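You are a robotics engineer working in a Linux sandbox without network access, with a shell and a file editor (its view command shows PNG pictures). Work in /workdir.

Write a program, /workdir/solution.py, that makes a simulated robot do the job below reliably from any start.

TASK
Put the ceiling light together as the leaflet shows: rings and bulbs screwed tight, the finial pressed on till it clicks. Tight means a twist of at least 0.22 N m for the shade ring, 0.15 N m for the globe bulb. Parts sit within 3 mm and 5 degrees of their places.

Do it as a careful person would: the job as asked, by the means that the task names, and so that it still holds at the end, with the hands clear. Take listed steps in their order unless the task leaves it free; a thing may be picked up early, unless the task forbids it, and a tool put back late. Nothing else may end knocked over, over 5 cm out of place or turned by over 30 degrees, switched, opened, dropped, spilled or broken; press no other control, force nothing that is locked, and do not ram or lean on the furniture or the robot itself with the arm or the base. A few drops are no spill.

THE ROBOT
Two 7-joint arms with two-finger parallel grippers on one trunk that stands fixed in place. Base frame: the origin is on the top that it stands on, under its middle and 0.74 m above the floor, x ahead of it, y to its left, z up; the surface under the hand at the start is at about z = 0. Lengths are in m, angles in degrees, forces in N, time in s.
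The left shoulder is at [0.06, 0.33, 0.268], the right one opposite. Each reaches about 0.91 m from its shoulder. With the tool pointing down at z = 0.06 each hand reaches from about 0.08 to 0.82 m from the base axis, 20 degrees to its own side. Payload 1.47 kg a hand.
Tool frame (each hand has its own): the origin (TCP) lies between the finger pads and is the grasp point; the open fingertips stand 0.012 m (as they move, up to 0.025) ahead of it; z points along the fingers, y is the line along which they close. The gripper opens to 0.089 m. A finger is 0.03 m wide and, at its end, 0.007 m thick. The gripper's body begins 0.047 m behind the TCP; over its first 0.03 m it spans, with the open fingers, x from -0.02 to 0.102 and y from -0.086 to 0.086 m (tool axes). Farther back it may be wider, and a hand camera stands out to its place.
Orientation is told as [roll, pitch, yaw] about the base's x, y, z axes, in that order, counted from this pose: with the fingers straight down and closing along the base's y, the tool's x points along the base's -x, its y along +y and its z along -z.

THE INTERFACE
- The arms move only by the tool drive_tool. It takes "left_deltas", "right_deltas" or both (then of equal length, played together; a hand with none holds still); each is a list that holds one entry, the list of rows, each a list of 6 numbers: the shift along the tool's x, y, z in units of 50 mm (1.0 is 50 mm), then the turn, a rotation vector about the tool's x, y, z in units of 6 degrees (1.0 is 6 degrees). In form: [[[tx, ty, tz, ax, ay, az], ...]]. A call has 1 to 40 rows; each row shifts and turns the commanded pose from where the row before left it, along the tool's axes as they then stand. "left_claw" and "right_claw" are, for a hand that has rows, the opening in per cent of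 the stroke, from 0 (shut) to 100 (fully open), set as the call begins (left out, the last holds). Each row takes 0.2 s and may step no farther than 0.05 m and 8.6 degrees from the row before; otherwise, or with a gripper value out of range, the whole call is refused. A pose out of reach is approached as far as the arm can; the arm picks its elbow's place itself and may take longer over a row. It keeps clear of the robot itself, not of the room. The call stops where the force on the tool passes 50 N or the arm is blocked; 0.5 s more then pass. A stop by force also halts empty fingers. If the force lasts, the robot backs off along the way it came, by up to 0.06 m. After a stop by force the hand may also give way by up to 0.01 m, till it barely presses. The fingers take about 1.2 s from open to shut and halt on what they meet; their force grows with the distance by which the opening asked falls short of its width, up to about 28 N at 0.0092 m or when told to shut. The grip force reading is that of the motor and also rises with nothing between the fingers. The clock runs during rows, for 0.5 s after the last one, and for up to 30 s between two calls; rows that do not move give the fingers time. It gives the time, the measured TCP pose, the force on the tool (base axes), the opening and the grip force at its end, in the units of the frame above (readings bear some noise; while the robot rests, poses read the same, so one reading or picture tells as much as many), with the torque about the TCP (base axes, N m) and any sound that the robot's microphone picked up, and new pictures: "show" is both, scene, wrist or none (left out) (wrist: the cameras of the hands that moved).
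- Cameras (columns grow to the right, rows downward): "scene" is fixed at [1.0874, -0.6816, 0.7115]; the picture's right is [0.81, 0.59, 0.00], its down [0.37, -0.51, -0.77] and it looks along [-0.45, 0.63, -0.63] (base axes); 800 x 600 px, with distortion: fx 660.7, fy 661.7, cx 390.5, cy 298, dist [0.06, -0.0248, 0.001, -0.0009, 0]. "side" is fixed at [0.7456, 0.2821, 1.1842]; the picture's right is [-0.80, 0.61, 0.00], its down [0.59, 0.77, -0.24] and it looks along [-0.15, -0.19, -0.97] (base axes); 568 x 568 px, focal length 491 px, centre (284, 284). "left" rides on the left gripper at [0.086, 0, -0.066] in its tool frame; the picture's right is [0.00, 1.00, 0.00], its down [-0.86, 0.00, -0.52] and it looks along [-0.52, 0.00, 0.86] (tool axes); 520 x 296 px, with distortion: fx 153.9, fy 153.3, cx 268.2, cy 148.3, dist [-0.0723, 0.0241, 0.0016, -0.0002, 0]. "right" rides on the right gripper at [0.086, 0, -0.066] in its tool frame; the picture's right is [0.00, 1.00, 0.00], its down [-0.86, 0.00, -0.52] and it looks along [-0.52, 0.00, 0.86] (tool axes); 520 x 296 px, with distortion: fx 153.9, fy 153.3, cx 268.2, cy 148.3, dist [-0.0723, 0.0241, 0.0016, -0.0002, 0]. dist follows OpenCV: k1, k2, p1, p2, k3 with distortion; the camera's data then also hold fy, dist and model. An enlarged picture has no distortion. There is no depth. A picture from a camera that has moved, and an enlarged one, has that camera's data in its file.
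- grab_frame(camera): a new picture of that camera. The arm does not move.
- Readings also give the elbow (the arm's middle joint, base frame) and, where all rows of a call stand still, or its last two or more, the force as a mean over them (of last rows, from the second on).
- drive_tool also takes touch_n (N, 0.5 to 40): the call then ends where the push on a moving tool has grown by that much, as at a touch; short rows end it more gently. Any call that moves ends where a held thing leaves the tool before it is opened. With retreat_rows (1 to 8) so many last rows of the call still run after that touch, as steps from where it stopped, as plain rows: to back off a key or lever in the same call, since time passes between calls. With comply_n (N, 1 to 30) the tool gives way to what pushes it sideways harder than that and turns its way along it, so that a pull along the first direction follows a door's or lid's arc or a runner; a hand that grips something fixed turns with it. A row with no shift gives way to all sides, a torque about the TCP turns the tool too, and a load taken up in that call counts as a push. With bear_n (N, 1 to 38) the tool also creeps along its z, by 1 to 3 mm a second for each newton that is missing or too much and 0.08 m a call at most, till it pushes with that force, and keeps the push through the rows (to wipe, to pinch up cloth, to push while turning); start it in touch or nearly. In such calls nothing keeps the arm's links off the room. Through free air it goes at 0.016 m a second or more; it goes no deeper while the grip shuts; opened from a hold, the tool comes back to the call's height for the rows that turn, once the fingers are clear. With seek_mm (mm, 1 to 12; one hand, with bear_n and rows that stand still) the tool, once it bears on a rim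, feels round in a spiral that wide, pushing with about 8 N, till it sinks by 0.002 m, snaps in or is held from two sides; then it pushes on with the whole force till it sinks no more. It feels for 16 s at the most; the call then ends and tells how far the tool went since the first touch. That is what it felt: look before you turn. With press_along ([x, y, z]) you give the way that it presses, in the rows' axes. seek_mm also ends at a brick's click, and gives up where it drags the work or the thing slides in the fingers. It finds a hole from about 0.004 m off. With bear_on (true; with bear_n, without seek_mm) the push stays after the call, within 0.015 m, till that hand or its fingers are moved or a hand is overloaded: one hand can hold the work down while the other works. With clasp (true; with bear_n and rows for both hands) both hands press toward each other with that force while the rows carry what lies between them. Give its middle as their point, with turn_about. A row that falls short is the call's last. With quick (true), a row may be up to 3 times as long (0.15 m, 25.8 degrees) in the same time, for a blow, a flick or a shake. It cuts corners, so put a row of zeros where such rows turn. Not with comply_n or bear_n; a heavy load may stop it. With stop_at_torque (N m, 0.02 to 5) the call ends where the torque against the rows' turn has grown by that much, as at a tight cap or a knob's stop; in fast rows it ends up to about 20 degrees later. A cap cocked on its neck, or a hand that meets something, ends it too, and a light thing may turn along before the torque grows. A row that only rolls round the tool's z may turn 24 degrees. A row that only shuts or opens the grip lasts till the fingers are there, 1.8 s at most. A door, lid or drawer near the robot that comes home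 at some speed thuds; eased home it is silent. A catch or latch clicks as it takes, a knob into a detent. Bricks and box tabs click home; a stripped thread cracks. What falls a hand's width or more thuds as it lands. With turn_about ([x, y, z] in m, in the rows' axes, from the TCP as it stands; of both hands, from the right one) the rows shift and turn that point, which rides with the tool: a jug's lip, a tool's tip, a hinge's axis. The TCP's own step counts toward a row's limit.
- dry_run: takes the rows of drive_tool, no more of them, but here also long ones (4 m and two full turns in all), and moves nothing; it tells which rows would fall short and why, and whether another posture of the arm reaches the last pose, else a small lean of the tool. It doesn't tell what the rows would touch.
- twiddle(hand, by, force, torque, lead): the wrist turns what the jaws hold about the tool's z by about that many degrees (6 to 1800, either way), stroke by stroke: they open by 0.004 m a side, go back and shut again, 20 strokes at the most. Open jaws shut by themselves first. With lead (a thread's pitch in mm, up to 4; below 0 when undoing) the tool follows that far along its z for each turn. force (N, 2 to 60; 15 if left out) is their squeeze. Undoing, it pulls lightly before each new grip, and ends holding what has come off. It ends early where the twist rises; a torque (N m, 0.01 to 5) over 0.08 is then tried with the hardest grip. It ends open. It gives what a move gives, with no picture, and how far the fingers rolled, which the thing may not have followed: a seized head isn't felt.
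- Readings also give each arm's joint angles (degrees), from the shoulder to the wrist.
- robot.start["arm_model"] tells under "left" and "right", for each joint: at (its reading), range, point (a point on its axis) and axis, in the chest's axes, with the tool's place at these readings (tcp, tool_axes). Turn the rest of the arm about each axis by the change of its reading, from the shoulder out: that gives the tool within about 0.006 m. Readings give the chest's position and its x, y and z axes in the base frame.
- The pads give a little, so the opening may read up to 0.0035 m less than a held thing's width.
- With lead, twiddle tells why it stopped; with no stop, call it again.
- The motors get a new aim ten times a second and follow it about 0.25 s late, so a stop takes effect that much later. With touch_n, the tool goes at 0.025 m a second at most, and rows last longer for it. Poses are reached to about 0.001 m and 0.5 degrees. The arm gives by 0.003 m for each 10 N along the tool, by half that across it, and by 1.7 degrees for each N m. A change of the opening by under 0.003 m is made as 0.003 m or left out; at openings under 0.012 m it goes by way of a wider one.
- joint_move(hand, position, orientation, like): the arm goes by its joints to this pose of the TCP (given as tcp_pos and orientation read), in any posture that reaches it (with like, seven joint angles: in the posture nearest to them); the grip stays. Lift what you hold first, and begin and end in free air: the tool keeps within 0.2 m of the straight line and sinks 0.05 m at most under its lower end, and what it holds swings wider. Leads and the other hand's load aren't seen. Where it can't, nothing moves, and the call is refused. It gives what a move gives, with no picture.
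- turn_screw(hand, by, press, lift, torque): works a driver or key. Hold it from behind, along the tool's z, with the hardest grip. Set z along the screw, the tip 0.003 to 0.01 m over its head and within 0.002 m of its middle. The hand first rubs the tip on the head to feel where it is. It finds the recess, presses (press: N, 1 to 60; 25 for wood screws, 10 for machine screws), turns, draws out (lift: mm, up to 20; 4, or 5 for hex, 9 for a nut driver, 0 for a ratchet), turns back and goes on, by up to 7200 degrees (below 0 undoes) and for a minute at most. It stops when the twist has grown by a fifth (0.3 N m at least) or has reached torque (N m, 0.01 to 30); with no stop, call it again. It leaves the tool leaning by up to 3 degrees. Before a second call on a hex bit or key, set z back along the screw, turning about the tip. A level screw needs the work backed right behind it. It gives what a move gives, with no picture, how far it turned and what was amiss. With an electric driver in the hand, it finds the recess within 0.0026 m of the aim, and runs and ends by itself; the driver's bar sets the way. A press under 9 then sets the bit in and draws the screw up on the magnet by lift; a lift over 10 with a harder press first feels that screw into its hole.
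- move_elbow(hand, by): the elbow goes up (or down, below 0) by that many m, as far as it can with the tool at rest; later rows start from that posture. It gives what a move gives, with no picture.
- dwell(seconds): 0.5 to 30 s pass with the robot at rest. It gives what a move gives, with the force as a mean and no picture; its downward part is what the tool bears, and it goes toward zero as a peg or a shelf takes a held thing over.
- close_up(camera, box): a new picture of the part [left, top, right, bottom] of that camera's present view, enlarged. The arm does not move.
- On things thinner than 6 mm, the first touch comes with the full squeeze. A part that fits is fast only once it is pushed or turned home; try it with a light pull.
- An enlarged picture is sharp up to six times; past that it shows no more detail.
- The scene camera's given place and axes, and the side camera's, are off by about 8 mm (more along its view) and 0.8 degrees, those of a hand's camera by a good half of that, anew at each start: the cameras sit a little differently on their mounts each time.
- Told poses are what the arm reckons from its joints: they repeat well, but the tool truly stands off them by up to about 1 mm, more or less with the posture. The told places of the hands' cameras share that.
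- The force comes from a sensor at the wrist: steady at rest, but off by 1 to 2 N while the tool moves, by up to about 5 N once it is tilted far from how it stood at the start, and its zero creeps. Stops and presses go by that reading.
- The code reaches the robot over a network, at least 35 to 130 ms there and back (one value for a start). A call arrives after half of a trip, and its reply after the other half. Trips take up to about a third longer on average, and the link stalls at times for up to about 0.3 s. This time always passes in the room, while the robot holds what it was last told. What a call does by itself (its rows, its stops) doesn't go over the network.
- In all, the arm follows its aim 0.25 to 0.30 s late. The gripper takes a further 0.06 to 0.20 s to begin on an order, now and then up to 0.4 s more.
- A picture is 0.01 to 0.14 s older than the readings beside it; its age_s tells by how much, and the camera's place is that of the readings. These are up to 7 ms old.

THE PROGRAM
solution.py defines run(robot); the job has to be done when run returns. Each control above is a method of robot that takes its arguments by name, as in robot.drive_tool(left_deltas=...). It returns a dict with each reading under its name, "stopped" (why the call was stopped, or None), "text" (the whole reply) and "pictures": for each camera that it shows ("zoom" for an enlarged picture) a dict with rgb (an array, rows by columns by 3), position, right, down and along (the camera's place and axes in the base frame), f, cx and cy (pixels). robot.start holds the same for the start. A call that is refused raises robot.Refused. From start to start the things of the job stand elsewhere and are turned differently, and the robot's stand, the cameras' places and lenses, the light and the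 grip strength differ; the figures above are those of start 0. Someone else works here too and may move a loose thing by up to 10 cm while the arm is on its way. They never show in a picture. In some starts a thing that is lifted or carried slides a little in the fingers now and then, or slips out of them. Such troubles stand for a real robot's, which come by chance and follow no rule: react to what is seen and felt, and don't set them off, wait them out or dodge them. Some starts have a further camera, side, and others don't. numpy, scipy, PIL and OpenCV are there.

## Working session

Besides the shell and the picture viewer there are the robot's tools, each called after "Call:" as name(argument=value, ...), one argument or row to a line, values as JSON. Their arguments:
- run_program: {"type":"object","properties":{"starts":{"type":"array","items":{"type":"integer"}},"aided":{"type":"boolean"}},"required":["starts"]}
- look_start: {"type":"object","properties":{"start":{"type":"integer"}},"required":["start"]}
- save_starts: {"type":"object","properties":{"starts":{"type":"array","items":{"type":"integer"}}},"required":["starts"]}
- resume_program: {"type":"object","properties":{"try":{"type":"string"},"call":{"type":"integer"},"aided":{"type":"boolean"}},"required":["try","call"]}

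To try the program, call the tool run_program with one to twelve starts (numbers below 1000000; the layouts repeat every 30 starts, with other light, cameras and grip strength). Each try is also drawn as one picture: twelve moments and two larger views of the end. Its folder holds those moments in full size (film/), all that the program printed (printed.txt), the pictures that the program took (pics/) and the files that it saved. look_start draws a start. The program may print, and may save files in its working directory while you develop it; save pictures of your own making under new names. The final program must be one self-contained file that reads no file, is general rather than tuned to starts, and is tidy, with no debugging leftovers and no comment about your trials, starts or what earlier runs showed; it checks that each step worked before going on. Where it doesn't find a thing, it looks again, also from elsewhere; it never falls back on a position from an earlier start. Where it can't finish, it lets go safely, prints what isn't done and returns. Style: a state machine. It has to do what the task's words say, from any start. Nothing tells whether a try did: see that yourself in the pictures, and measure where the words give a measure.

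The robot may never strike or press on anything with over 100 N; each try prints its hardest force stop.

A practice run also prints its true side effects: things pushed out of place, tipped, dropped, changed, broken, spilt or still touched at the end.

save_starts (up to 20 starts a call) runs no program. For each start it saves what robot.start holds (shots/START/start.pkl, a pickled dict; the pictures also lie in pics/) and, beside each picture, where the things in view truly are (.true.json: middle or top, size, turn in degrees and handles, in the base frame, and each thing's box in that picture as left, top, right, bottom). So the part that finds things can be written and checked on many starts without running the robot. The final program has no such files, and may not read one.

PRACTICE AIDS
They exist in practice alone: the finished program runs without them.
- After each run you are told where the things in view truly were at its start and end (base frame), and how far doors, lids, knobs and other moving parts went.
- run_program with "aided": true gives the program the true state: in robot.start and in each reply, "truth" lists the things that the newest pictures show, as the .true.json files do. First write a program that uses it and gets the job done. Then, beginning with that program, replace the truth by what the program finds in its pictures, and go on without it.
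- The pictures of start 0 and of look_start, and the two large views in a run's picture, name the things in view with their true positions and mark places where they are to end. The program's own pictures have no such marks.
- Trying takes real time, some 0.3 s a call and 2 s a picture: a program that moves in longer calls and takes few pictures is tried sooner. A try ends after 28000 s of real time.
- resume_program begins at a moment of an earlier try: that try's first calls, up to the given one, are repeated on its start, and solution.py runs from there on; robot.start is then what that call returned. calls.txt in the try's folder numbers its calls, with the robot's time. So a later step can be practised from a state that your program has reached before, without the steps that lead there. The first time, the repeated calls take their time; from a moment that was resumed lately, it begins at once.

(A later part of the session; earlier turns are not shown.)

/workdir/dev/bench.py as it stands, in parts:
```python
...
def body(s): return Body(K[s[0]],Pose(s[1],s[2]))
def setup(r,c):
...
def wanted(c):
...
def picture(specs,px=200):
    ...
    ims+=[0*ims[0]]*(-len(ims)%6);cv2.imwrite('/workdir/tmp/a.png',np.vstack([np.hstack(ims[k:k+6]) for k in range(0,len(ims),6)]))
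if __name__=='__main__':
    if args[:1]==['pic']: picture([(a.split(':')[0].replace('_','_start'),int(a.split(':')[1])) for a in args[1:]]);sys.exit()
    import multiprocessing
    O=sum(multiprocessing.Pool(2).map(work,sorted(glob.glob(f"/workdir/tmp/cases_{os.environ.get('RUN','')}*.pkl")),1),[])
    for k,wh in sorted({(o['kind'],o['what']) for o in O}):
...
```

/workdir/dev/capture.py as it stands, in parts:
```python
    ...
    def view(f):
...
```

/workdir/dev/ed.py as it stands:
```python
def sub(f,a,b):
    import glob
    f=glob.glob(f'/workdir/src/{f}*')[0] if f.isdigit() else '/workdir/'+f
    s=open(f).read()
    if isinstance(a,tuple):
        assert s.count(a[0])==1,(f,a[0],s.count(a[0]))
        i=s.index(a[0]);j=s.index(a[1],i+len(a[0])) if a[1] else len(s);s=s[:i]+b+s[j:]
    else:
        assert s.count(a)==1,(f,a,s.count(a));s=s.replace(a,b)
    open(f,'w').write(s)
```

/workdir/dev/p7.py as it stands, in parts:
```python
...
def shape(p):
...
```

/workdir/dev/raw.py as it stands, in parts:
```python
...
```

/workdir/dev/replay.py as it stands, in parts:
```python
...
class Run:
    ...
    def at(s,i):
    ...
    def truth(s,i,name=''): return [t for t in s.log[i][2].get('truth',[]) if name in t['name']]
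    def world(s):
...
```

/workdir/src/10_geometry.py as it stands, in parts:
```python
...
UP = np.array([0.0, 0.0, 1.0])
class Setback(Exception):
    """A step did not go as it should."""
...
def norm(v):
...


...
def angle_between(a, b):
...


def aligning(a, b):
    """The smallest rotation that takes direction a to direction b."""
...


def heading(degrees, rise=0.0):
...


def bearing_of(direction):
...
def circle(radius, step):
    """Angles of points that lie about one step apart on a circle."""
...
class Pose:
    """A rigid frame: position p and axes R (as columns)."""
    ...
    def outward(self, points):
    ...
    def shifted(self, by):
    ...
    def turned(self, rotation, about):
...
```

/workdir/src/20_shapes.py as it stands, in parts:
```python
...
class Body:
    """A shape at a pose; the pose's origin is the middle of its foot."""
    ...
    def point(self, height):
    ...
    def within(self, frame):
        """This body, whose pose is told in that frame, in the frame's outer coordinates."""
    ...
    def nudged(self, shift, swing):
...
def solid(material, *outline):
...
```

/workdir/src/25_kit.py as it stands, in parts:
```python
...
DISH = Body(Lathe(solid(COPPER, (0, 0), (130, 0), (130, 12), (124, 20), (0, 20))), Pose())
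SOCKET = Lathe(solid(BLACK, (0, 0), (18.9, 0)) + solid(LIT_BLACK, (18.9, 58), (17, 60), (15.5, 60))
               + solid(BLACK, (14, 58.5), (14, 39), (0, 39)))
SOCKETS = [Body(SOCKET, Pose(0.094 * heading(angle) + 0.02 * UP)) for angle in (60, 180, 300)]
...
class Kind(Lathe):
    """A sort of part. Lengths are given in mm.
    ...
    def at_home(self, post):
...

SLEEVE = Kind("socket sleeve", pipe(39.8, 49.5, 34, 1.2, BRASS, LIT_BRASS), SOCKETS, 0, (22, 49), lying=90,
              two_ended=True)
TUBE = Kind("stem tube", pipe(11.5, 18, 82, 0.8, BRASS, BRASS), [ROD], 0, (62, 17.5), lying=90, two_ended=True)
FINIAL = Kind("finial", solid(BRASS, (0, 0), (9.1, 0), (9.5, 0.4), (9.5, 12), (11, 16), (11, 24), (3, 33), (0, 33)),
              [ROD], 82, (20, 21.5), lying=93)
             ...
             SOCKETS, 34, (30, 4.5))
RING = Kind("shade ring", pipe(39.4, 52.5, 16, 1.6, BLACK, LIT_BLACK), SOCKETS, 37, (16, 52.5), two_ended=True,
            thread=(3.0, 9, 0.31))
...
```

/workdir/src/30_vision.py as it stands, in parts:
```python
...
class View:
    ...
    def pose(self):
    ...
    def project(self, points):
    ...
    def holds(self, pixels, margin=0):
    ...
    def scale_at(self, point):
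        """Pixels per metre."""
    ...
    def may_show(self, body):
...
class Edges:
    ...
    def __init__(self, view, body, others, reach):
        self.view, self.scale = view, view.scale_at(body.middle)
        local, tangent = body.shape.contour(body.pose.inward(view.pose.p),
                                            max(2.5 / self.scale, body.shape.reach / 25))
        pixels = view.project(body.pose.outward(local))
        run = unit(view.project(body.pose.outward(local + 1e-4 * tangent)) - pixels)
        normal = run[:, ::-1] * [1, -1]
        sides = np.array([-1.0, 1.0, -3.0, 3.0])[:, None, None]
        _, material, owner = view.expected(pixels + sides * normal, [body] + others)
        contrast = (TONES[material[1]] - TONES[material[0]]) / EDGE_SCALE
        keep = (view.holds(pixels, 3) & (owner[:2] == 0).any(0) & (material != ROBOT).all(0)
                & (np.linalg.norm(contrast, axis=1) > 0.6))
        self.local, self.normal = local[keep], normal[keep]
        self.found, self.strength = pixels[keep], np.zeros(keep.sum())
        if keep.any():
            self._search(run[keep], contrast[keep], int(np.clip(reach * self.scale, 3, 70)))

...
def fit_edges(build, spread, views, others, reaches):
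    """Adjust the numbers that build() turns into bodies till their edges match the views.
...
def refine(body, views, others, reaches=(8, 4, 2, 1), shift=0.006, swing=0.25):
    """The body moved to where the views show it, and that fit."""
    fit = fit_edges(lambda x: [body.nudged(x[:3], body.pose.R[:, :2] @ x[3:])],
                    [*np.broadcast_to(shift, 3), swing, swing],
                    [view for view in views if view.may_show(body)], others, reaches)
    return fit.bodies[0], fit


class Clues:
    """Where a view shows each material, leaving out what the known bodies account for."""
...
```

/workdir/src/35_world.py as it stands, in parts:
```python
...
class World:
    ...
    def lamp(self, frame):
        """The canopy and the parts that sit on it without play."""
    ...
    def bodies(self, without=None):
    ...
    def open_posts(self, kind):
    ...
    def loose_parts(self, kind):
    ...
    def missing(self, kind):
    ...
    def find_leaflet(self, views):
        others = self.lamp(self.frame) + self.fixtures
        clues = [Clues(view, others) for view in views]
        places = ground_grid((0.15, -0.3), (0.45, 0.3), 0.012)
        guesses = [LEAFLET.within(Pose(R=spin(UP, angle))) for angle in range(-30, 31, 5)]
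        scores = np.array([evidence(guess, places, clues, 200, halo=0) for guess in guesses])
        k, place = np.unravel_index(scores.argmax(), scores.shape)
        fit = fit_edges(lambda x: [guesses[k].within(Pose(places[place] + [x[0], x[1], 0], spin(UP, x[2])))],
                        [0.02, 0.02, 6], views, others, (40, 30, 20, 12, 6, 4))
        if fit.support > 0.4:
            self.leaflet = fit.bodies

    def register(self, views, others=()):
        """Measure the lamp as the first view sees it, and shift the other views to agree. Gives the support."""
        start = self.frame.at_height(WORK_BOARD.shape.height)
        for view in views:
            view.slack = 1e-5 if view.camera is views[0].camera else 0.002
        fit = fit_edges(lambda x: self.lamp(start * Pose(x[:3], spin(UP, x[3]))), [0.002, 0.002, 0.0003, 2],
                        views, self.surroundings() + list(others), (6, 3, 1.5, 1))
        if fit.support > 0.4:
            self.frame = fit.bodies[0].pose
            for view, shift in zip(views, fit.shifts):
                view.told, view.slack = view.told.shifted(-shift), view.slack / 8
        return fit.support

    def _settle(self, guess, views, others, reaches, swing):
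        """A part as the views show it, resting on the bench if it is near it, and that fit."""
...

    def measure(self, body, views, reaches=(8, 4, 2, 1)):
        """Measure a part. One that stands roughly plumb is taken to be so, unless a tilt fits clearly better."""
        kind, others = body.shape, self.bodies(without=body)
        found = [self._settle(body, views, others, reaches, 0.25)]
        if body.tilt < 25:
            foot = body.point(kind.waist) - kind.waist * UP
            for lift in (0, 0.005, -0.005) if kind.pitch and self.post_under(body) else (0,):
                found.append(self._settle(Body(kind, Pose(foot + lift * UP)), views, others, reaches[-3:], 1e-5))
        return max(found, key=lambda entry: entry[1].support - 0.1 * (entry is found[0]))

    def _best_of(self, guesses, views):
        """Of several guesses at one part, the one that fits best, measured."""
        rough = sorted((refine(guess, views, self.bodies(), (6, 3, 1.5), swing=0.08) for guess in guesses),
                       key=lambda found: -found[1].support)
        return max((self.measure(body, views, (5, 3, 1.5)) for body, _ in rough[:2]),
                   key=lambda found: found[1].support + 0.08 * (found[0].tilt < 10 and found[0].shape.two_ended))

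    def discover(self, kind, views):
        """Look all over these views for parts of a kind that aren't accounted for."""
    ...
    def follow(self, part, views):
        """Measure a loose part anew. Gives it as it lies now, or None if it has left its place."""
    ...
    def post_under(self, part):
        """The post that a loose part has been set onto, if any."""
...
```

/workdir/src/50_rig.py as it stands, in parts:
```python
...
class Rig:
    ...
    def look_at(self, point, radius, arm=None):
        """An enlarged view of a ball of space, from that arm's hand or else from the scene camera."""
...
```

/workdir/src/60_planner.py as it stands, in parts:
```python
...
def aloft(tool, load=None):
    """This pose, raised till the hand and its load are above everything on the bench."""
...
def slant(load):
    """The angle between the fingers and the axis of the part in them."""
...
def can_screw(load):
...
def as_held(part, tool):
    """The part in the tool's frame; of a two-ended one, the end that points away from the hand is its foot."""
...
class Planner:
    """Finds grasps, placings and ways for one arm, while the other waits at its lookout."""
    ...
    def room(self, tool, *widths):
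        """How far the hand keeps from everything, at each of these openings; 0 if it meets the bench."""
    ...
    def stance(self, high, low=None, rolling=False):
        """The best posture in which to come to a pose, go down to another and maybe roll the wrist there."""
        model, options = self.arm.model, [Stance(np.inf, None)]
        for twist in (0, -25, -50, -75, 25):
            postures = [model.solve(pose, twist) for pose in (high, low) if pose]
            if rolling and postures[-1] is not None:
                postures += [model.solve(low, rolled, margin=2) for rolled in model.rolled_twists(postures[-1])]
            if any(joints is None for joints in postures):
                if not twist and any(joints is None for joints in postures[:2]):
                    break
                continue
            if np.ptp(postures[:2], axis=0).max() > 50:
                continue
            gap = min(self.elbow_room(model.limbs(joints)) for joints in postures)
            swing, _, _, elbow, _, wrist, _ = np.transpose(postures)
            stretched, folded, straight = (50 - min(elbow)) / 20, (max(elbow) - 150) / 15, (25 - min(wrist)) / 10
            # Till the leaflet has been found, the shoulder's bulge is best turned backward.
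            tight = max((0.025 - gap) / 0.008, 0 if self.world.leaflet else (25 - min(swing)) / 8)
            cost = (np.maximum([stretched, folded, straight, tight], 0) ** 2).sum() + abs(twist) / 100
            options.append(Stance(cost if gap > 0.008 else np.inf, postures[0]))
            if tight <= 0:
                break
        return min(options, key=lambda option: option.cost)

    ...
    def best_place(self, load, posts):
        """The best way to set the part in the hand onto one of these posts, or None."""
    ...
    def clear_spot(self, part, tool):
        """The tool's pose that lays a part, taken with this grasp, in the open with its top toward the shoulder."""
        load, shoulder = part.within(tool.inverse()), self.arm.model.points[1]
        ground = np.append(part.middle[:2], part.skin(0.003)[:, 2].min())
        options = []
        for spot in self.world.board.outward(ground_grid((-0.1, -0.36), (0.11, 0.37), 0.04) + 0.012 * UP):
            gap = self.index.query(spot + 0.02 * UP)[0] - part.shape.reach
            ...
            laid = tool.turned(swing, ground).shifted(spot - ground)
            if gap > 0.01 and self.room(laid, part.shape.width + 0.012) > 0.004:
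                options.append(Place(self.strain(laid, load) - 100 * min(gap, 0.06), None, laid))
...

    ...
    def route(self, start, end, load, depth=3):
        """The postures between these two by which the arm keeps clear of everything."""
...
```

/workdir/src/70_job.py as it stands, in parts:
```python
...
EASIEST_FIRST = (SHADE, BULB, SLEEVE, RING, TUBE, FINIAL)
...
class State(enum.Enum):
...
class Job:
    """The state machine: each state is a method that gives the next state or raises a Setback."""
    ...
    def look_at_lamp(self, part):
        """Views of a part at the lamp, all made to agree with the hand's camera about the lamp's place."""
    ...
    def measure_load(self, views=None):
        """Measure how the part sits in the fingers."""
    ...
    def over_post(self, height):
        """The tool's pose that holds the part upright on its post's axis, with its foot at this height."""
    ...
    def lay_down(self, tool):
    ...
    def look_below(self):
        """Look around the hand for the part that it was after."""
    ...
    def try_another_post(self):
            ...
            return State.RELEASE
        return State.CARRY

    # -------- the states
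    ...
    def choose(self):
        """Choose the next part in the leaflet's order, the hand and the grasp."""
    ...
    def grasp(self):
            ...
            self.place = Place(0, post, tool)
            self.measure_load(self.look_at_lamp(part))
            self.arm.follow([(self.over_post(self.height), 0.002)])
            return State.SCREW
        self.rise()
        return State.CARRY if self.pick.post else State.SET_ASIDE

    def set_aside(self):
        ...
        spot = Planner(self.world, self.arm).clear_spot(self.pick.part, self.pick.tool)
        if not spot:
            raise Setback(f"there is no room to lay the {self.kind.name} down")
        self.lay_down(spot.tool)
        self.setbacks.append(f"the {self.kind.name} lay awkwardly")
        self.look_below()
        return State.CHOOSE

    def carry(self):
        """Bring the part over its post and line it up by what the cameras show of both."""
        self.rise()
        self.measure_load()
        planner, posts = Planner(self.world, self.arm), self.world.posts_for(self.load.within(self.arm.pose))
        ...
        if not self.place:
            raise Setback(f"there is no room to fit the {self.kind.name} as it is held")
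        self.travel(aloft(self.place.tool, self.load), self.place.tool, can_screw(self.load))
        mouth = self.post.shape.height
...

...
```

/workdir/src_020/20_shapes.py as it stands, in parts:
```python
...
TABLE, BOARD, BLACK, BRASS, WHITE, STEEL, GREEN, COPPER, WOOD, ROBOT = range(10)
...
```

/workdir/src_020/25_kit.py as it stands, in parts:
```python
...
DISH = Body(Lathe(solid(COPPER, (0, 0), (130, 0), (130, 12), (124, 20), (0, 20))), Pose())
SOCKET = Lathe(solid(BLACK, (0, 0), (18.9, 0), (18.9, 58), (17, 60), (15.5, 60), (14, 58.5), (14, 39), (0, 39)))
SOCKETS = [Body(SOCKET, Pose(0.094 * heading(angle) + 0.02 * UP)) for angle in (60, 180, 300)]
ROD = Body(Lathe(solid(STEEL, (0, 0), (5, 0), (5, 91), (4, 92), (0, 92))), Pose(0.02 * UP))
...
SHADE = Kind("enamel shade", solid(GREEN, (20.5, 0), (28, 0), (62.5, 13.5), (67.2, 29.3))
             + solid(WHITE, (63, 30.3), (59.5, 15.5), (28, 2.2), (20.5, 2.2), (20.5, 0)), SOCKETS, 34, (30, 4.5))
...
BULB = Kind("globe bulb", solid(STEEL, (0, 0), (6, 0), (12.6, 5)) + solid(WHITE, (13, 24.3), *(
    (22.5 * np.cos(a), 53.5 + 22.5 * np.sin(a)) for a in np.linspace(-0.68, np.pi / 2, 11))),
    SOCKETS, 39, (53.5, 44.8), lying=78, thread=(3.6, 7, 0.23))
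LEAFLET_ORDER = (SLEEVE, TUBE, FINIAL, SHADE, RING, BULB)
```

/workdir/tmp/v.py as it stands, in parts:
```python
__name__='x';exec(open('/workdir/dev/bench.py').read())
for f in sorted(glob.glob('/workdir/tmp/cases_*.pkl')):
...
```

View /workdir/tmp/a.png

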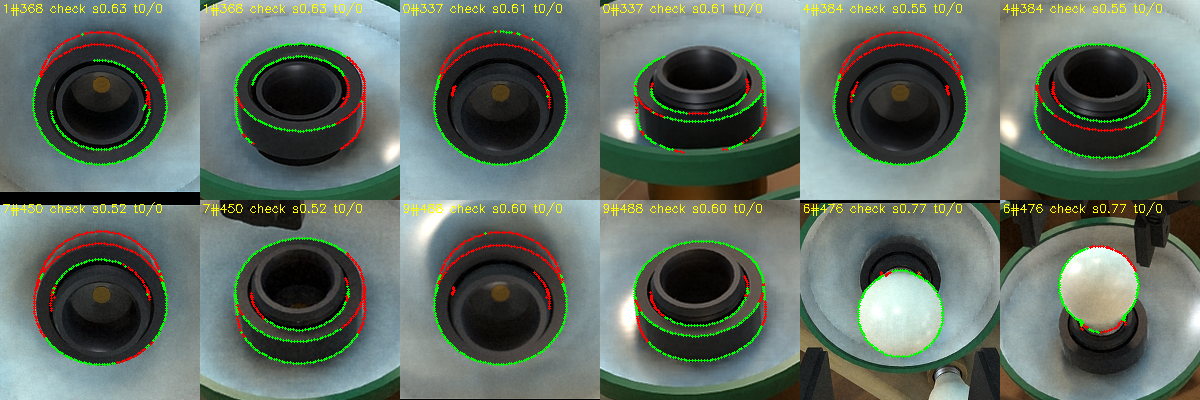

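```bash
cd /workdir && export OMP_NUM_THREADS=1; cat > dev/regbench.py <<'E'
__name__='x';exec(open('/workdir/dev/bench.py').read());__name__='__main__'
def regwork(f):
    r=Run(f[19:-4]);out=[]
    for c in [c for c in pickle.load(open(f,'rb')) if c['what'] in('check','over') and wanted(c)]:
        j,w,V,part=setup(r,c);s=w.register(V,[part])
        sl=[t for i in c['ids'] for t in r.truth(i) if t['name'] in('socket sleeve','shade ring') and t['centre'][2] in(.049,.077)]
        post=min(SOCKETS,key=lambda p:norm((p.within(w.frame).pose.p-part.middle)[:2])).within(w.frame).pose.p
        e=min((((post-t['centre'])[:2])*1000 for t in sl),key=norm,default=np.array([99,0]))
        out.append((c['part'][0].split()[-1],c['what'],s,norm(e) if norm(e)<20 else np.nan,f"{f[19:-4].replace('start','')}:{c['ids'][0]}"))
    return out
import multiprocessing
O=sum(multiprocessing.Pool(2).map(regwork,sorted(glob.glob(f"/workdir/tmp/cases_{os.environ.get('RUN','')}*.pkl")),1),[])
for k in sorted({o[:2] for o in O}):
    G=[o for o in O if o[:2]==k];s,e=np.array([o[2:4] for o in G]).T
    print(*k,len(G),'sup',np.percentile(s,[0,10,50]),'post err',np.nanpercentile(e,[50,90,100]) if np.isfinite(e).any() else '',G[s.argmin()][4],G[np.nan_to_num(e).argmax()][4])
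E
python3 dev/regbench.py; echo "TONES[LIT_BLACK]=TONES[BLACK]" > tmp/p.py; PATCH=tmp/p.py python3 dev/regbench.py ring bulb shade
```

```text
bulb check 41 sup [0.46 0.48 0.53] post err [1.22 2.15 3.07] 020_7:652 020_9:553
bulb over 45 sup [0.46 0.51 0.57] post err [1.05 1.86 2.69] 020_9:526 020_8:534
finial check 31 sup [0.56 0.59 0.61] post err [1.2  2.26 2.78] 020_4:240 020_6:155
finial over 9 sup [0.59 0.61 0.64] post err [1.53 2.44 2.45] 020_9:165 020_6:148
ring check 28 sup [0.48 0.54 0.57] post err [1.55 2.52 3.14] 020_1:368 020_9:318
ring over 27 sup [0.45 0.48 0.52] post err [1.15 2.19 3.52] 020_8:305 020_5:304
shade check 24 sup [0.57 0.58 0.63] post err [1.08 1.75 2.12] 020_9:274 020_6:256
shade over 24 sup [0.57 0.59 0.64] post err [1.2  1.82 2.29] 020_5:236 020_9:216
sleeve check 30 sup [0.59 0.64 0.69] post err [0.86 1.48 2.17] 020_7:129 020_4:151
sleeve over 29 sup [0.6  0.67 0.74] post err  020_14:131 020_0:46
tube check 8 sup [0.59 0.6  0.61] post err [1.29 1.54 1.58] 020_9:147 020_5:125
tube over 8 sup [0.68 0.68 0.69] post err [0.61 1.3  1.59] 020_6:121 020_9:140
bulb check 41 sup [0.54 0.59 0.66] post err [1.24 2.15 2.83] 020_7:652 020_8:542
bulb over 45 sup [0.54 0.64 0.72] post err [0.97 1.88 3.47] 020_9:666 020_9:526
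ring check 28 sup [0.69 0.71 0.75] post err [0.86 1.74 2.61] 020_6:324 020_9:318
ring over 27 sup [0.58 0.6  0.67] post err [1.12 1.96 3.22] 020_9:292 020_5:304
shade check 24 sup [0.62 0.72 0.76] post err [1.02 1.68 1.88] 020_9:274 020_6:256
shade over 24 sup [0.69 0.71 0.77] post err [1.09 1.78 2.29] 020_8:280 020_9:216
```

```bash
cd /workdir && python3 - <<'E'
exec(open('dev/ed.py').read())
sub('25','''(18.9, 0)) + solid(LIT_BLACK, (18.9, 58), (17, 60), (15.5, 60))
               + solid(BLACK, (14, 58.5), (14, 39), (0, 39)))''','''(18.9, 0), (18.9, 58), (17, 60), (15.5, 60), (14, 58.5), (14, 39), (0, 39)))''')
sub('30','''        keep = (view.holds(pixels, 3) & (owner[:2] == 0).any(0) & (material != ROBOT).all(0)
                & (np.linalg.norm(contrast, axis=1) > 0.6))''','''        black_on_black = (PLAIN[material[:2]] == BLACK).all(0) & (owner[0] != owner[1])
        keep = (view.holds(pixels, 3) & (owner[:2] == 0).any(0) & (material != ROBOT).all(0)
                & (np.linalg.norm(contrast, axis=1) > 0.6) & ~black_on_black)''')
E
export OMP_NUM_THREADS=1; python3 dev/bench.py ring finial -v 2>&1 | tail -28; python3 dev/bench.py pic 020_1:395 020_9:437 020_6:136 020_6:167 020_9:177 020_8:617 020_7:592 020_17:405 020_9:318 2>&1 | tail -1; python3 dev/raw.py 020_6 150-155;  awk '/#131\]/{n=1} n&&k++<34' runs/020_start6/printed.txt | cut -c1-150 | grep -v register
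```

```text
finial check  n31  xy 0.5/3.6 z 2.2/4.0 t 0.0/15 s 0.58/0.25 020_6:160 020_7:206 020_7:210 020_9:177
finial follow n20  xy 1.4/3.2 z 0.6/1.3 t 1.3/41 s 0.81/0.68 020_6:136 020_6:167
finial load   n16  xy 3.4/5.4 z 1.0/2.2 t 1.7/7 s 0.80/0.69 020_4:205 020_4:208 020_4:212 020_4:215 020_4:219 020_4:222 020_4:226
finial over   n9   xy 0.5/1.6 z 0.3/2.2 t 0.8/1 s 0.76/0.51
ring   check  n28  xy 0.9/2.4 z 0.4/2.0 t 0.0/0 s 0.55/0.44
ring   follow n53  xy 1.4/2.9 z 0.0/0.5 t 0.0/3 s 0.67/0.53
ring   load   n24  xy 1.1/3.1 z 1.1/1.9 t 0.7/1 s 0.73/0.52
ring   over   n27  xy 0.8/3.0 z 0.7/1.7 t 0.3/17 s 0.60/0.32 020_1:395
ring   regrip n9   xy 1.2/1.7 z 0.4/1.1 t 0.0/0 s 0.69/0.66
IndexError: list index out of range
 [182s #131] choose
== PICK finial left [720.5 399.3  24. ] tilt 100 cost 5.1 lean 0>0 yaw -161 open 0.042
 [182s #131] approach
   follow at [720.1 399.6  23.9] err [1.1 0.6 0.9] tilt 101.3/93 sup 0.79
   follow at [720.4 399.9  23.6] err [1.4 0.9 0.6] tilt 92.1/93 sup 0.89
 [194s #140] grasp
 [201s #143] set_aside
   SETBACK set_aside there is no room to lay the finial down
 [201s #143] recover
 [203s #144] carry
   load [ 0.  -0.3 16.6] slant 92.8 w 0.0215 at [720.3 400.1 180.9] err [ 0.3  0.1 -0.1] tilt 92.8/93 sup 0.79
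   load [-1.1  0.4 14.8] slant 94.9 w 0.0215 at [550.   29.  159.4] err [ 0.  -2.  -0.6] tilt 2.2/1 sup 0.79
 [212s #152] insert
     #152 {'touch_n': 4} z 0.1349 F [0.5, 0.0, 6.7] Tz -0.01 w 0.0215 ['stopped in row 11 (left hand): the force on the tool changed by as much as was
   inserted 1.2 lean 95>61 yaw 65 post [0. 0.]
 [214s #153] release
 [218s #155] check
   checked at [551.1  30.  129.6] err [ 1.1  0.  -2.4] tilt 27.5/0 off [ 0.1 -0.7 -0.7] sup 0.38 fastened False fitted 4
 [221s #163] choose
== PICK finial left [551.1  30.  129.6] tilt 27 cost 6.4 lean 27>-114 yaw -121 open 0.042
 [221s #163] approach
   follow at [549.8  28.4 130.9] err [-0.2 -1.6 -1.1] tilt 41.2/0 sup 0.55
   follow at [550.7  29.8 130.6] err [ 0.7 -0.2 -1.4] tilt 0.7/0 sup 0.56
 [227s #171] grasp
 [234s #174] carry
   load [-0.2  0.3  9.9] slant 19.5 w 0.0215 at [551.6  30.3 187.6] err [0.6 0.3 0.6] tilt 0.9/1 sup 0.88
   load [0.6 0.3 9.9] slant 18.1 w 0.0215 at [550.8  31.8 160.3] err [0.8 0.8 0.3] tilt 1.4/1 sup 0.76
 [238s #181] insert
     #181 {'touch_n': 4} z 0.145 F [-0.1, 0.5, 0.2] Tz 0.0 w 0.0215 ['stopped in row 11 (left hand): the force on the tool changed by as much as was a
   inserted 1.6 lean 18>-90 yaw -90 post [0. 0.]Traceback (most recent call last):
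  File "/workdir/dev/raw.py", line 2, in <module>
    log=pickle.load(open(f'/workdir/runs/{sys.argv[1]}/log.pkl','rb'))
                    ~~~~^^^^^^^^^^^^^^^^^^^^^^^^^^^^^^^^^^^^^^^^^^^^^
FileNotFoundError: [Errno 2] No such file or directory: '/workdir/runs/020_6/log.pkl'
```

```bash
cd /workdir && python3 - <<'E'
exec(open('dev/ed.py').read())
sub('35',('        kind, others = body.shape, self.bodies(without=body)','    def _best_of('),'''        kind, others, post = body.shape, self.bodies(without=body), self.post_under(body)
        tilted = [self._settle(body, views, others, reaches, 0.25)] if kind is SHADE or not post else []
        plumb = [self._settle(Body(kind, Pose(body.point(kind.waist) + (lift - kind.waist) * UP)),
                              views, others, reaches[-3:], 1e-5)
                 for lift in ((0, 0.005, -0.005) if post else (0,)) if body.tilt < 30]
        return max(tilted + plumb, key=lambda found: found[1].support + 0.1 * (found[0].tilt < 0.05))

''')
sub('25',('FINIAL = ','SHADE = '),'''FINIAL = Kind("finial", solid(BRASS, (0, 0), (9.1, 0), (9.5, 0.4), (9.5, 12), (11, 16))
              + solid(LIT_BRASS, (11, 24), (3, 33), (0, 33)), [ROD], 82, (20, 21.5), lying=93)
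''')
E
export OMP_NUM_THREADS=1; python3 dev/bench.py finial -v 2>&1 | tail -28; cat > tmp/v.py <<'E'
__name__='x';exec(open('/workdir/dev/bench.py').read())
print(Run('020_start6').truth(156,'finial'),Run('020_start6').truth(156,'tube'))
picture([('020_start6',160),('020_start7',210),('020_start6',148),('020_start1',395),('020_start8',617),('020_start7',594)],200)
E
python3 tmp/v.py 2>&1 | tail -3
```

```text
finial check  n31  xy 0.5/1.7 z 0.4/3.4 t 0.0/0 s 0.61/0.43
finial follow n20  xy 1.3/3.1 z 0.5/1.4 t 1.0/7 s 0.75/0.67
finial load   n16  xy 3.2/3.6 z 1.4/1.9 t 5.0/7 s 0.78/0.64 020_4:205 020_4:212 020_4:215 020_4:222 020_4:229
finial over   n9   xy 0.5/1.7 z 0.5/1.9 t 0.4/2 s 0.68/0.57
    ~~~~~~~^^^^^^^^^^^^^^^^^^^^^^^^^^^^^^^^^^^^^^^^^^^^^^^^^^^^^^^^^^^^^^^^^^^^^^^^^^^^^^^^^^^^^^^^^^^^^^^^^^^^^^^^^^^^^^^^^^^^^^^^^
  File "<string>", line 43, in picture
IndexError: list index out of range
```

View /workdir/tmp/a.png

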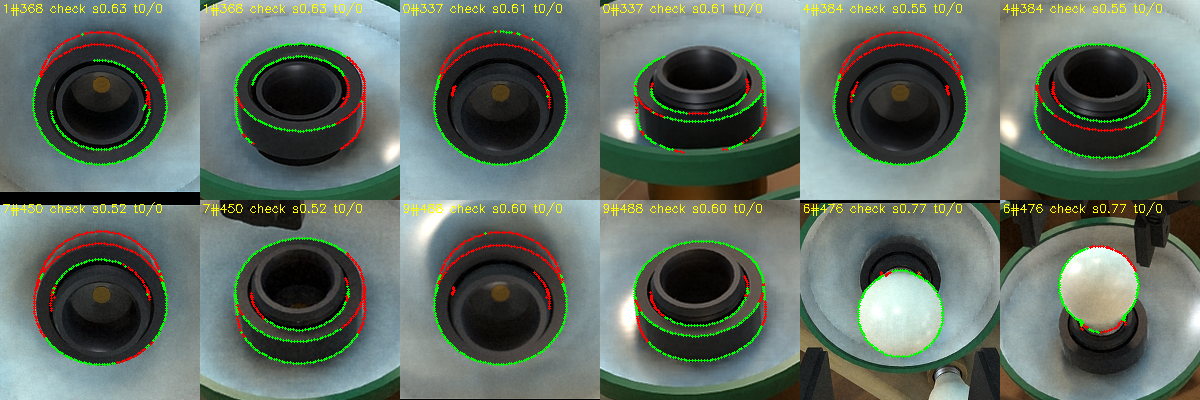

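```bash
cd /workdir && python3 - <<'E'
exec(open('dev/ed.py').read())
sub('70','''            self.measure_load(self.look_at_lamp(part))
            self.arm.follow([(self.over_post(self.height), 0.002)])
''','''            self.look_at_lamp(part)
''')
E
python3 dev/raw.py 020_start17 547-550 561-561 572-572 583-583 594-594 605-605 616-616 627-629 | grep . | cut -c1-140; cat > tmp/v.py <<'E'
exec(open('/workdir/dev/replay.py').read())
r=Run('020_start17');w=r.world();ims=[]
b=Body(BULB,Pose([.365,.28,-.019]))
for i in (545,546,549,571,604,626):
    v=r.view(i);c=v.project(b.middle);k=300/(.2*v.scale_at(b.middle));M=np.array([[k,0,150-k*c[0]],[0,k,150-k*c[1]]])
    im=cv2.warpAffine(np.ascontiguousarray(v.raw[:,:,::-1]),M,(300,300))
    for p in w.board.outward([[-.17,y,.012] for y in np.arange(.1,.4,.005)]): cv2.circle(im,tuple(int(a) for a in M@[*v.project(p),1]),1,(0,0,255),-1)
    ims.append(im)
cv2.imwrite('tmp/a.png',np.vstack([np.hstack(ims[:3]),np.hstack(ims[3:])]))
E
python3 tmp/v.py 2>&1 | tail -3
```

```text
547 808s 5r -85,-0.6,68,0.3,0,-0.2 | p 369.8,256.1,88.8 o -0.1,50.0,-65.4 F -0.6,-0.1,-0.1 T 0.01,-0.05,-0.07 w 64.3
550 811s 14r -37,0.3,31,0,0,0 touch=4 | p 370.7,255.6,58.0 o -0.1,49.9,-65.4 F 0.0,0.4,0.7 T -0.09,-0.03,-0.02 w 64.3 stopped in row 11 .. t
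561 828s 14r 32,-0.2,38,0.1,0,0.1 touch=4 | p 368.9,256.5,54.5 o 0.0,-40.0,114.4 F -0.1,0.7,0.5 T -0.12,-0.04,0.01 w 54.4 stopped in row 13 
572 842s 13r 16,-0.3,45,0,0,0.1 touch=4 | p 367.0,260.7,57.6 o 0.1,-19.9,131.9 F -0.3,0.4,0.4 T -0.07,-0.07,-0.02 w 64.3 stopped in row 11 .
583 859s 14r -25,0,43,0,0,0 touch=4 | p 366.9,259.0,50.4 o 0.0,30.1,-48.8 F -0.3,0.0,0.4 T -0.03,-0.06,-0.03 w 54.4 stopped in row 14 .. the
594 874s 17r -19,14,55,0.1,0,-0.2 touch=4 | p 362.5,259.0,52.5 o -14.7,18.2,-130.1 F -0.1,0.0,0.5 T -0.04,-0.03,-0.04 w 54.4 stopped in row 
605 891s 15r 8,-13,52,0,0,-0.1 touch=4 | p 363.0,260.0,53.7 o 14.0,-8.7,52.2 F -0.2,0.1,0.4 T -0.04,-0.03,-0.02 w 64.3 stopped in row 14 .. 
616 906s 14r 32,-0.1,38,0.1,0,0.2 touch=4 | p 365.6,255.9,44.8 o -0.1,-40.0,112.9 F -0.5,0.4,0.4 T -0.09,-0.07,-0.04 w 54.4 stopped in row 1
627 923s 14r -38,0.2,32,0.2,0,-0.1 touch=4 | p 366.7,255.6,41.3 o 0.0,50.1,-66.8 F 0.7,0.0,2.1 T -0.13,-0.03,0.00 w 54.4
628 925s 1r 0,0,0,0,0,0 claw=0 | p 366.4,256.0,41.0 o -0.2,50.2,-66.9 F -0.6,0.5,0.8 T -0.08,-0.07,-0.04 w 44.5
629 928s 11r 131,0,-110,0,0,0 | p 366.2,255.9,211.5 o -0.2,50.1,-66.9 F -0.4,0.3,-0.4 T -0.04,-0.04,-0.04 w 44.5
```

View /workdir/tmp/a.png

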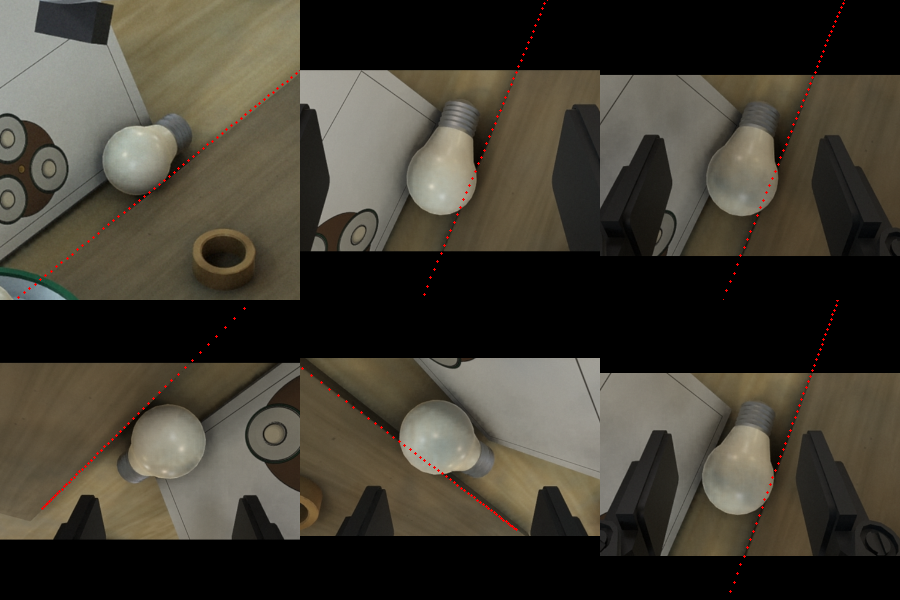

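```bash
cd /workdir && python3 - <<'E'
exec(open('dev/ed.py').read())
sub('35',('''        fit = fit_edges(lambda x: [guesses[k]''','    def register('),'''        self.measure_leaflet(guesses[k].within(Pose(places[place])), views)

    def measure_leaflet(self, guess, views):
        fit = fit_edges(lambda x: [guess.nudged([x[0], x[1], 0], x[2] * UP)], [0.02, 0.02, 0.1], views,
                        [body for body in self.bodies() if body not in self.leaflet], (40, 30, 20, 12, 6, 4))
        if fit.support > 0.4:
            self.leaflet = fit.bodies

''')
sub('35','''        others = self.lamp(self.frame) + self.fixtures
        clues = [Clues(view, others) for view in views]
''','''        clues = [Clues(view, self.lamp(self.frame) + self.fixtures) for view in views]
''')
sub('60','self.room(laid, part.shape.width + 0.012)','self.room(laid.shifted(0.003 * UP), part.shape.width + 0.012)')
sub('70','''        return State.CARRY if self.pick.post else State.SET_ASIDE
''','''        return State.CARRY
''')
sub('70','''        if not spot:
            raise Setback(f"there is no room to lay the {self.kind.name} down")
        self.lay_down(spot.tool)
        self.setbacks.append(f"the {self.kind.name} lay awkwardly")
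''','''        self.setbacks.append(f"the {self.kind.name} couldn't be fitted as it was held")
        self.lay_down((spot or self.pick).tool)
''')
sub('70','''            raise Setback(f"there is no room to fit the {self.kind.name} as it is held")
''','''            return State.SET_ASIDE
''')
sub('70','''            self.look_below()
        return State.CHOOSE

    def finish''','''            self.look_below()
        for leaflet in self.world.leaflet:
            views = [self.rig.look_at(leaflet.middle, 0.27, arm) for arm in (self.arm, None)]
            self.world.measure_leaflet(leaflet, views)
        return State.CHOOSE

    def finish''')
E
cat dev/plan_all.py
```

```text
import sys
argv=sys.argv[1:];__name__='x'
exec(open('/workdir/dev/fake.py').read())
def att(tool): return f"lean {angle_between(tool.axis,-UP):.0f}>{bearing_of(tool.axis):.0f} yaw {bearing_of(-tool.R[:,0]):.0f}"
def plan(n,seed=0,verbose=True):
    f=Fake(n,seed);j=Job(f);j.world=f.w;t0=time.time();out=[]
    while True:
        try: st=j.choose()
        except Setback as e:
            print(n,'FAIL',e,[(p.middle*1000,round(p.tilt),round(bearing_of(p.pose.axis))) for p in j.world.loose_parts(j.kind)]);return j
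        if st is State.FINISH: break
        if st is State.SEARCH:
            j.world.fitted[j.kind,j.world.open_posts(j.kind)[0]]=j.kind.at_home(j.world.open_posts(j.kind)[0]);continue
        p=j.pick;load=as_held(p.part,p.tool);j.world.loose.remove(p.part)
        P=Planner(j.world,p.arm);pl=P.best_place(load,j.world.open_posts(j.kind))
        if verbose or p.cost>(11 if slant(load)>21 else 6.5) or slant(load)>55: print(n,j.kind.name[-6:],p.arm.side,np.round(p.part.middle*1000),f'tilt {p.part.tilt:.0f}>{bearing_of(p.part.pose.axis):.0f} cost {p.cost:.1f}',att(p.tool),f'room {P.room(p.tool,p.opening,j.kind.width)*1000:.0f} slant {slant(load):.0f} ->',round(bearing_of(pl.post.pose.p)),att(pl.tool),f'{pl.cost:.1f}')
        j.world.fitted[j.kind,pl.post]=j.kind.at_home(pl.post)
    print(n,'ok',f'{time.time()-t0:.0f}s')
if argv and argv[0]!='-':
    for n in argv: j=plan(int(n)%100,int(n)//100,len(argv)==1)
```

```bash
cd /workdir && cat > dev/plan_real.py <<'E'
"""plan_real.py RUN..: survey from recorded pictures, then plan every part (with travels)"""
exec(open('/workdir/dev/replay.py').read());cv2.setNumThreads(1)
def att(tool): return f"l{angle_between(tool.axis,-UP):.0f}>{bearing_of(tool.axis):.0f}"
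def plan(name):
    t0=time.time();r=Run(name);w=r.world();ids=[i for i in r.files if i<40][:14];V=[r.view(i) for i in ids[:2]+ids[5:]]
    for k in EASIEST_FIRST: w.discover(k,V)
    T=[t for i in ids for t in r.truth(i)];out=[]
    for b in w.loose:
        t=min((t for t in T if t['name']==b.shape.name),key=lambda t:norm(b.middle-t['centre']))
        if norm(b.middle-t['centre'])>.005 or abs(b.tilt-t['tilt'])>8: out.append(f"ERR {b.shape.name} {np.round((b.middle-t['centre'])*1000)} t{b.tilt:.0f}/{t['tilt']}")
    if any(w.missing(k) for k in LEAFLET_ORDER): out.append(f'MISSING {[w.missing(k) for k in LEAFLET_ORDER]}')
    j=Job(r);j.rig=r.rig;j.world=w;r.at(32);R=r.rig.readings=dict(r.rig.readings)
    def go(arm,high,low=None,roll=False,load=None):
        P=Planner(w,arm);c,q=P.stance(high,low,roll)
        if not np.isfinite(c): out.append(f'NO STANCE {high.p}');return
        try: via=P.route(arm.joints,q,load)
        except Setback: out.append(f'NO ROUTE {arm.side} {np.round(arm.joints)} {np.round(q)}')
        R[arm.side+'_joint angles']=q;return f'q{q[0]:.0f},{q[1]:.0f},{q[2]:.0f} c{c:.1f}'
    for a in r.rig.arms: R[a.side+'_joint angles']=Planner(w,a).stance(a.lookout).joints
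    while True:
        try: st=j.choose()
        except Setback as e:
            out.append(f'FAIL {e} {[(p.middle*1000,round(p.tilt),round(bearing_of(p.pose.axis))) for p in w.loose_parts(j.kind)]}');break
        if st is not State.APPROACH: break
        p=j.pick;load=as_held(p.part,p.tool);j.shunned=[];a=go(p.arm,aloft(p.tool),p.tool);w.loose.remove(p.part)
        P=Planner(w,p.arm);pl=P.best_place(load,[p.post]) if p.post else None
        b=pl and go(p.arm,aloft(pl.tool,load),pl.tool,can_screw(load),load)
        if not pl or p.cost>(11 if slant(load)>21 else 7) or slant(load)>60: out.append(f'{j.kind.name[-6:]} {p.arm.side[0]} {np.round(p.part.middle*1000)} t{p.part.tilt:.0f}>{bearing_of(p.part.pose.axis):.0f} cost {p.cost:.1f} {att(p.tool)} room {P.room(p.tool,p.opening,j.kind.width)*1000:.0f} {a} -> {pl and att(pl.tool)} {b}')
        post=p.post or w.open_posts(j.kind)[0];w.fitted[j.kind,post]=j.kind.at_home(post)
    print(name,f'{time.time()-t0:.0f}s',*out,sep='\n   ');return j
if __name__=='__main__':
    for n in sys.argv[1:]: plan(n)
E
export OMP_NUM_THREADS=1; (for s in 0 1 4 5 6 7 8 9 14 17; do echo 020_start$s; done; echo 015_start2 015_start3) | timeout 575 xargs -P2 -n1 python3 dev/plan_real.py 2>&1 | tail -70
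```

```text
020_start1
   119s
020_start0
   165s
   e bulb r [431. 211.  31.] t78>158 cost 11.4 l50>-4 room 12 q70,29,0 c0.0 -> l32>125 q15,36,0 c0.0
   e bulb l [499. 268.  31.] t79>-61 cost 13.2 l30>166 room 5 q30,26,-25 c0.2 -> l60>-100 q13,3,0 c0.0
020_start4
   139s
   finial l [688. 374.  23.] t94>-57 cost 9.6 l0>0 room 6 q13,36,-25 c0.3 -> l94>45 q60,39,0 c0.0
020_start5
   129s
   e bulb l [635. 273.  32.] t80>-155 cost 11.3 l23>-38 room 10 q3,8,0 c0.5 -> l70>-100 q-2,29,0 c0.0
020_start6
   130s
   sleeve r [724. -83.  29.] t0>165 cost 7.7 l20>15 room 25 q21,34,0 c0.0 -> l20>30 q40,31,0 c0.0
   NO ROUTE left [ 33.  -4. -50. 108.  -4.  75.  74.] [-20.  46.  25.  59. -18.  79.  20.]
   NO ROUTE left [-20.  46.  25.  59. -18.  79.  20.] [ 59.  50.   0.  78. -81. 117. 128.]
   finial l [721. 399.  24.] t100>18 cost 12.5 l0>0 room 25 q-20,46,25 c1.5 -> l100>58 q59,50,0 c2.7
020_start7
   117s
   finial l [714. 424.  23.] t91>-146 cost 8.7 l10>34 room 9 q-7,31,0 c0.0 -> l81>-90 q6,16,0 c0.0
020_start8
   135s
   ERR finial [2. 0. 1.] t106/93
   finial l [707. 264.  24.] t106>-121 cost 8.4 l40>59 room 8 q18,30,0 c0.0 -> l66>-90 q10,14,0 c0.0
   e bulb l [525. 221.  31.] t78>127 cost 11.3 l50>-35 room 13 q11,-16,0 c0.4 -> l32>-70 q30,18,0 c0.0
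020_start9
   125s
   finial l [682. 332.  24.] t95>-26 cost 11.5 l10>154 room 6 q15,46,-25 c1.1 -> l85>-90 q12,25,0 c0.0
```

```bash
cd /workdir && python3 - <<'E'
exec(open('dev/ed.py').read())
sub('60','(0, -25, -50, -75, 25)','(0, -25, -50, -75)')
sub('30',('''    fit = fit_edges(lambda x: [body.nudged''','''                    [view for view in views if view.may_show(body)]'''),'''    fit = fit_edges(lambda x: [body.nudged(x[:3], x[3:])], [*np.broadcast_to(shift, 3), *np.broadcast_to(swing, 3)],
''')
sub('35',('    def measure(self','    def _best_of('),'''    def measure(self, body, views, reaches=(8, 4, 2, 1)):
        """Measure a part. It is taken to stand plumb or to lie flat, unless another tilt fits clearly better."""
        kind, others, post = body.shape, self.bodies(without=body), self.post_under(body)
        tilt = min((0, kind.lying or 0), key=lambda tilt: abs(tilt - body.tilt))
        level = Body(kind, body.pose.turned(aligning(body.pose.axis, heading(bearing_of(body.pose.axis), 90 - tilt)),
                                            body.point(kind.waist)))
        found = [self._settle(level.within(Pose(lift * UP)), views, others, reaches[-3:], (1e-5, 1e-5, 0.25))
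                 for lift in ((0, 0.005, -0.005) if post else (0,))]
        best = max(found, key=lambda entry: entry[1].support)
        if post and kind is not SHADE:
            return best
        free = self._settle(body, views, others, reaches, 0.25)
        return free if free[1].support > best[1].support + 0.1 else best

''')
E
export OMP_NUM_THREADS=1; python3 dev/bench.py follow check -v 2>&1 | tail -28; python3 -m cProfile -o tmp/prof dev/plan_real.py 020_start14; python3 -c "
import pstats;pstats.Stats('/workdir/tmp/prof').strip_dirs().sort_stats('cumtime').print_stats(22)" | tail -22 | cut -c1-110
```

```text
bulb   check  n41  xy 0.8/1.9 z 0.8/1.8 t 0.0/0 s 0.80/0.60
bulb   follow n58  xy 1.4/3.9 z 0.3/3.2 t 0.0/9 s 0.86/0.69 020_5:430 020_5:433 020_9:496 020_9:499
bulb   regrip n34  xy 0.9/1.7 z 1.8/2.6 t 0.0/0 s 0.74/0.61
finial check  n31  xy 0.5/1.7 z 0.4/3.4 t 0.0/0 s 0.61/0.43
finial follow n20  xy 1.4/3.2 z 0.4/2.8 t 0.0/1 s 0.74/0.68
ring   check  n28  xy 0.9/2.4 z 0.4/2.0 t 0.0/0 s 0.55/0.44
ring   follow n53  xy 1.4/2.9 z 0.0/0.5 t 0.0/3 s 0.67/0.53
ring   regrip n9   xy 1.2/1.7 z 0.4/1.1 t 0.0/0 s 0.69/0.66
shade  check  n24  xy 0.5/1.1 z 0.9/1.2 t 0.0/0 s 0.68/0.52
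shade  follow n53  xy 0.9/2.3 z 0.8/0.9 t 0.0/1 s 0.63/0.48
sleeve check  n30  xy 0.5/1.2 z 0.3/1.1 t 0.0/0 s 0.63/0.54
sleeve follow n65  xy 1.0/2.3 z 0.0/3.3 t 0.0/0 s 0.80/0.55
sleeve regrip n5   xy 0.9/1.1 z 1.4/2.7 t 0.0/0 s 0.65/0.61
tube   check  n8   xy 0.5/0.9 z 0.5/0.9 t 0.0/0 s 0.83/0.73
tube   follow n17  xy 1.1/1.7 z 0.0/0.0 t 0.0/0 s 0.94/0.87
020_start14
   154s
   e bulb l [619. 212.  31.] t78>-70 cost 14.0 l18>-162 room 5 q10,38,0 c0.0 -> l78>-91 q9,1,0 c0.0
        1    0.012    0.012  153.987  153.987 plan_real.py:4(plan)
       15    0.003    0.000  123.704    8.247 70_job.py:212(choose)
      263    0.022    0.000  122.143    0.464 60_planner.py:154(offers)
     9700    0.127    0.000   94.931    0.010 60_planner.py:114(strain)
     9730    0.304    0.000   94.572    0.010 60_planner.py:90(stance)
1074002/517675    0.384    0.000   71.066    0.000 {built-in method builtins.sorted}
     3071    0.124    0.000   68.152    0.022 60_planner.py:137(picks)
559104/334371    0.361    0.000   64.450    0.000 {built-in method builtins.min}
      239    0.110    0.000   57.751    0.242 60_planner.py:167(best_place)
    64563    7.291    0.000   52.221    0.001 60_planner.py:12(clearance)
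    24013    0.124    0.000   47.815    0.002 60_planner.py:103(<genexpr>)
    23449    5.236    0.000   46.724    0.002 40_kinematics.py:34(solve)
    16628    1.362    0.000   31.545    0.002 60_planner.py:77(elbow_room)
    33893    3.929    0.000   28.626    0.001 60_planner.py:82(room)
  2790984   27.064    0.000   27.064    0.000 {method 'reduce' of 'numpy.ufunc' objects}
   258257   13.579    0.000   26.589    0.000 40_kinematics.py:24(forward)
   772950    3.964    0.000   24.059    0.000 60_planner.py:15(<genexpr>)
    81792    0.096    0.000   22.522    0.000 60_planner.py:88(<genexpr>)
   753506    0.295    0.000   21.394    0.000 {method 'sum' of 'numpy.ndarray' objects}
   753506    0.183    0.000   21.098    0.000 _methods.py:49(_sum)
```

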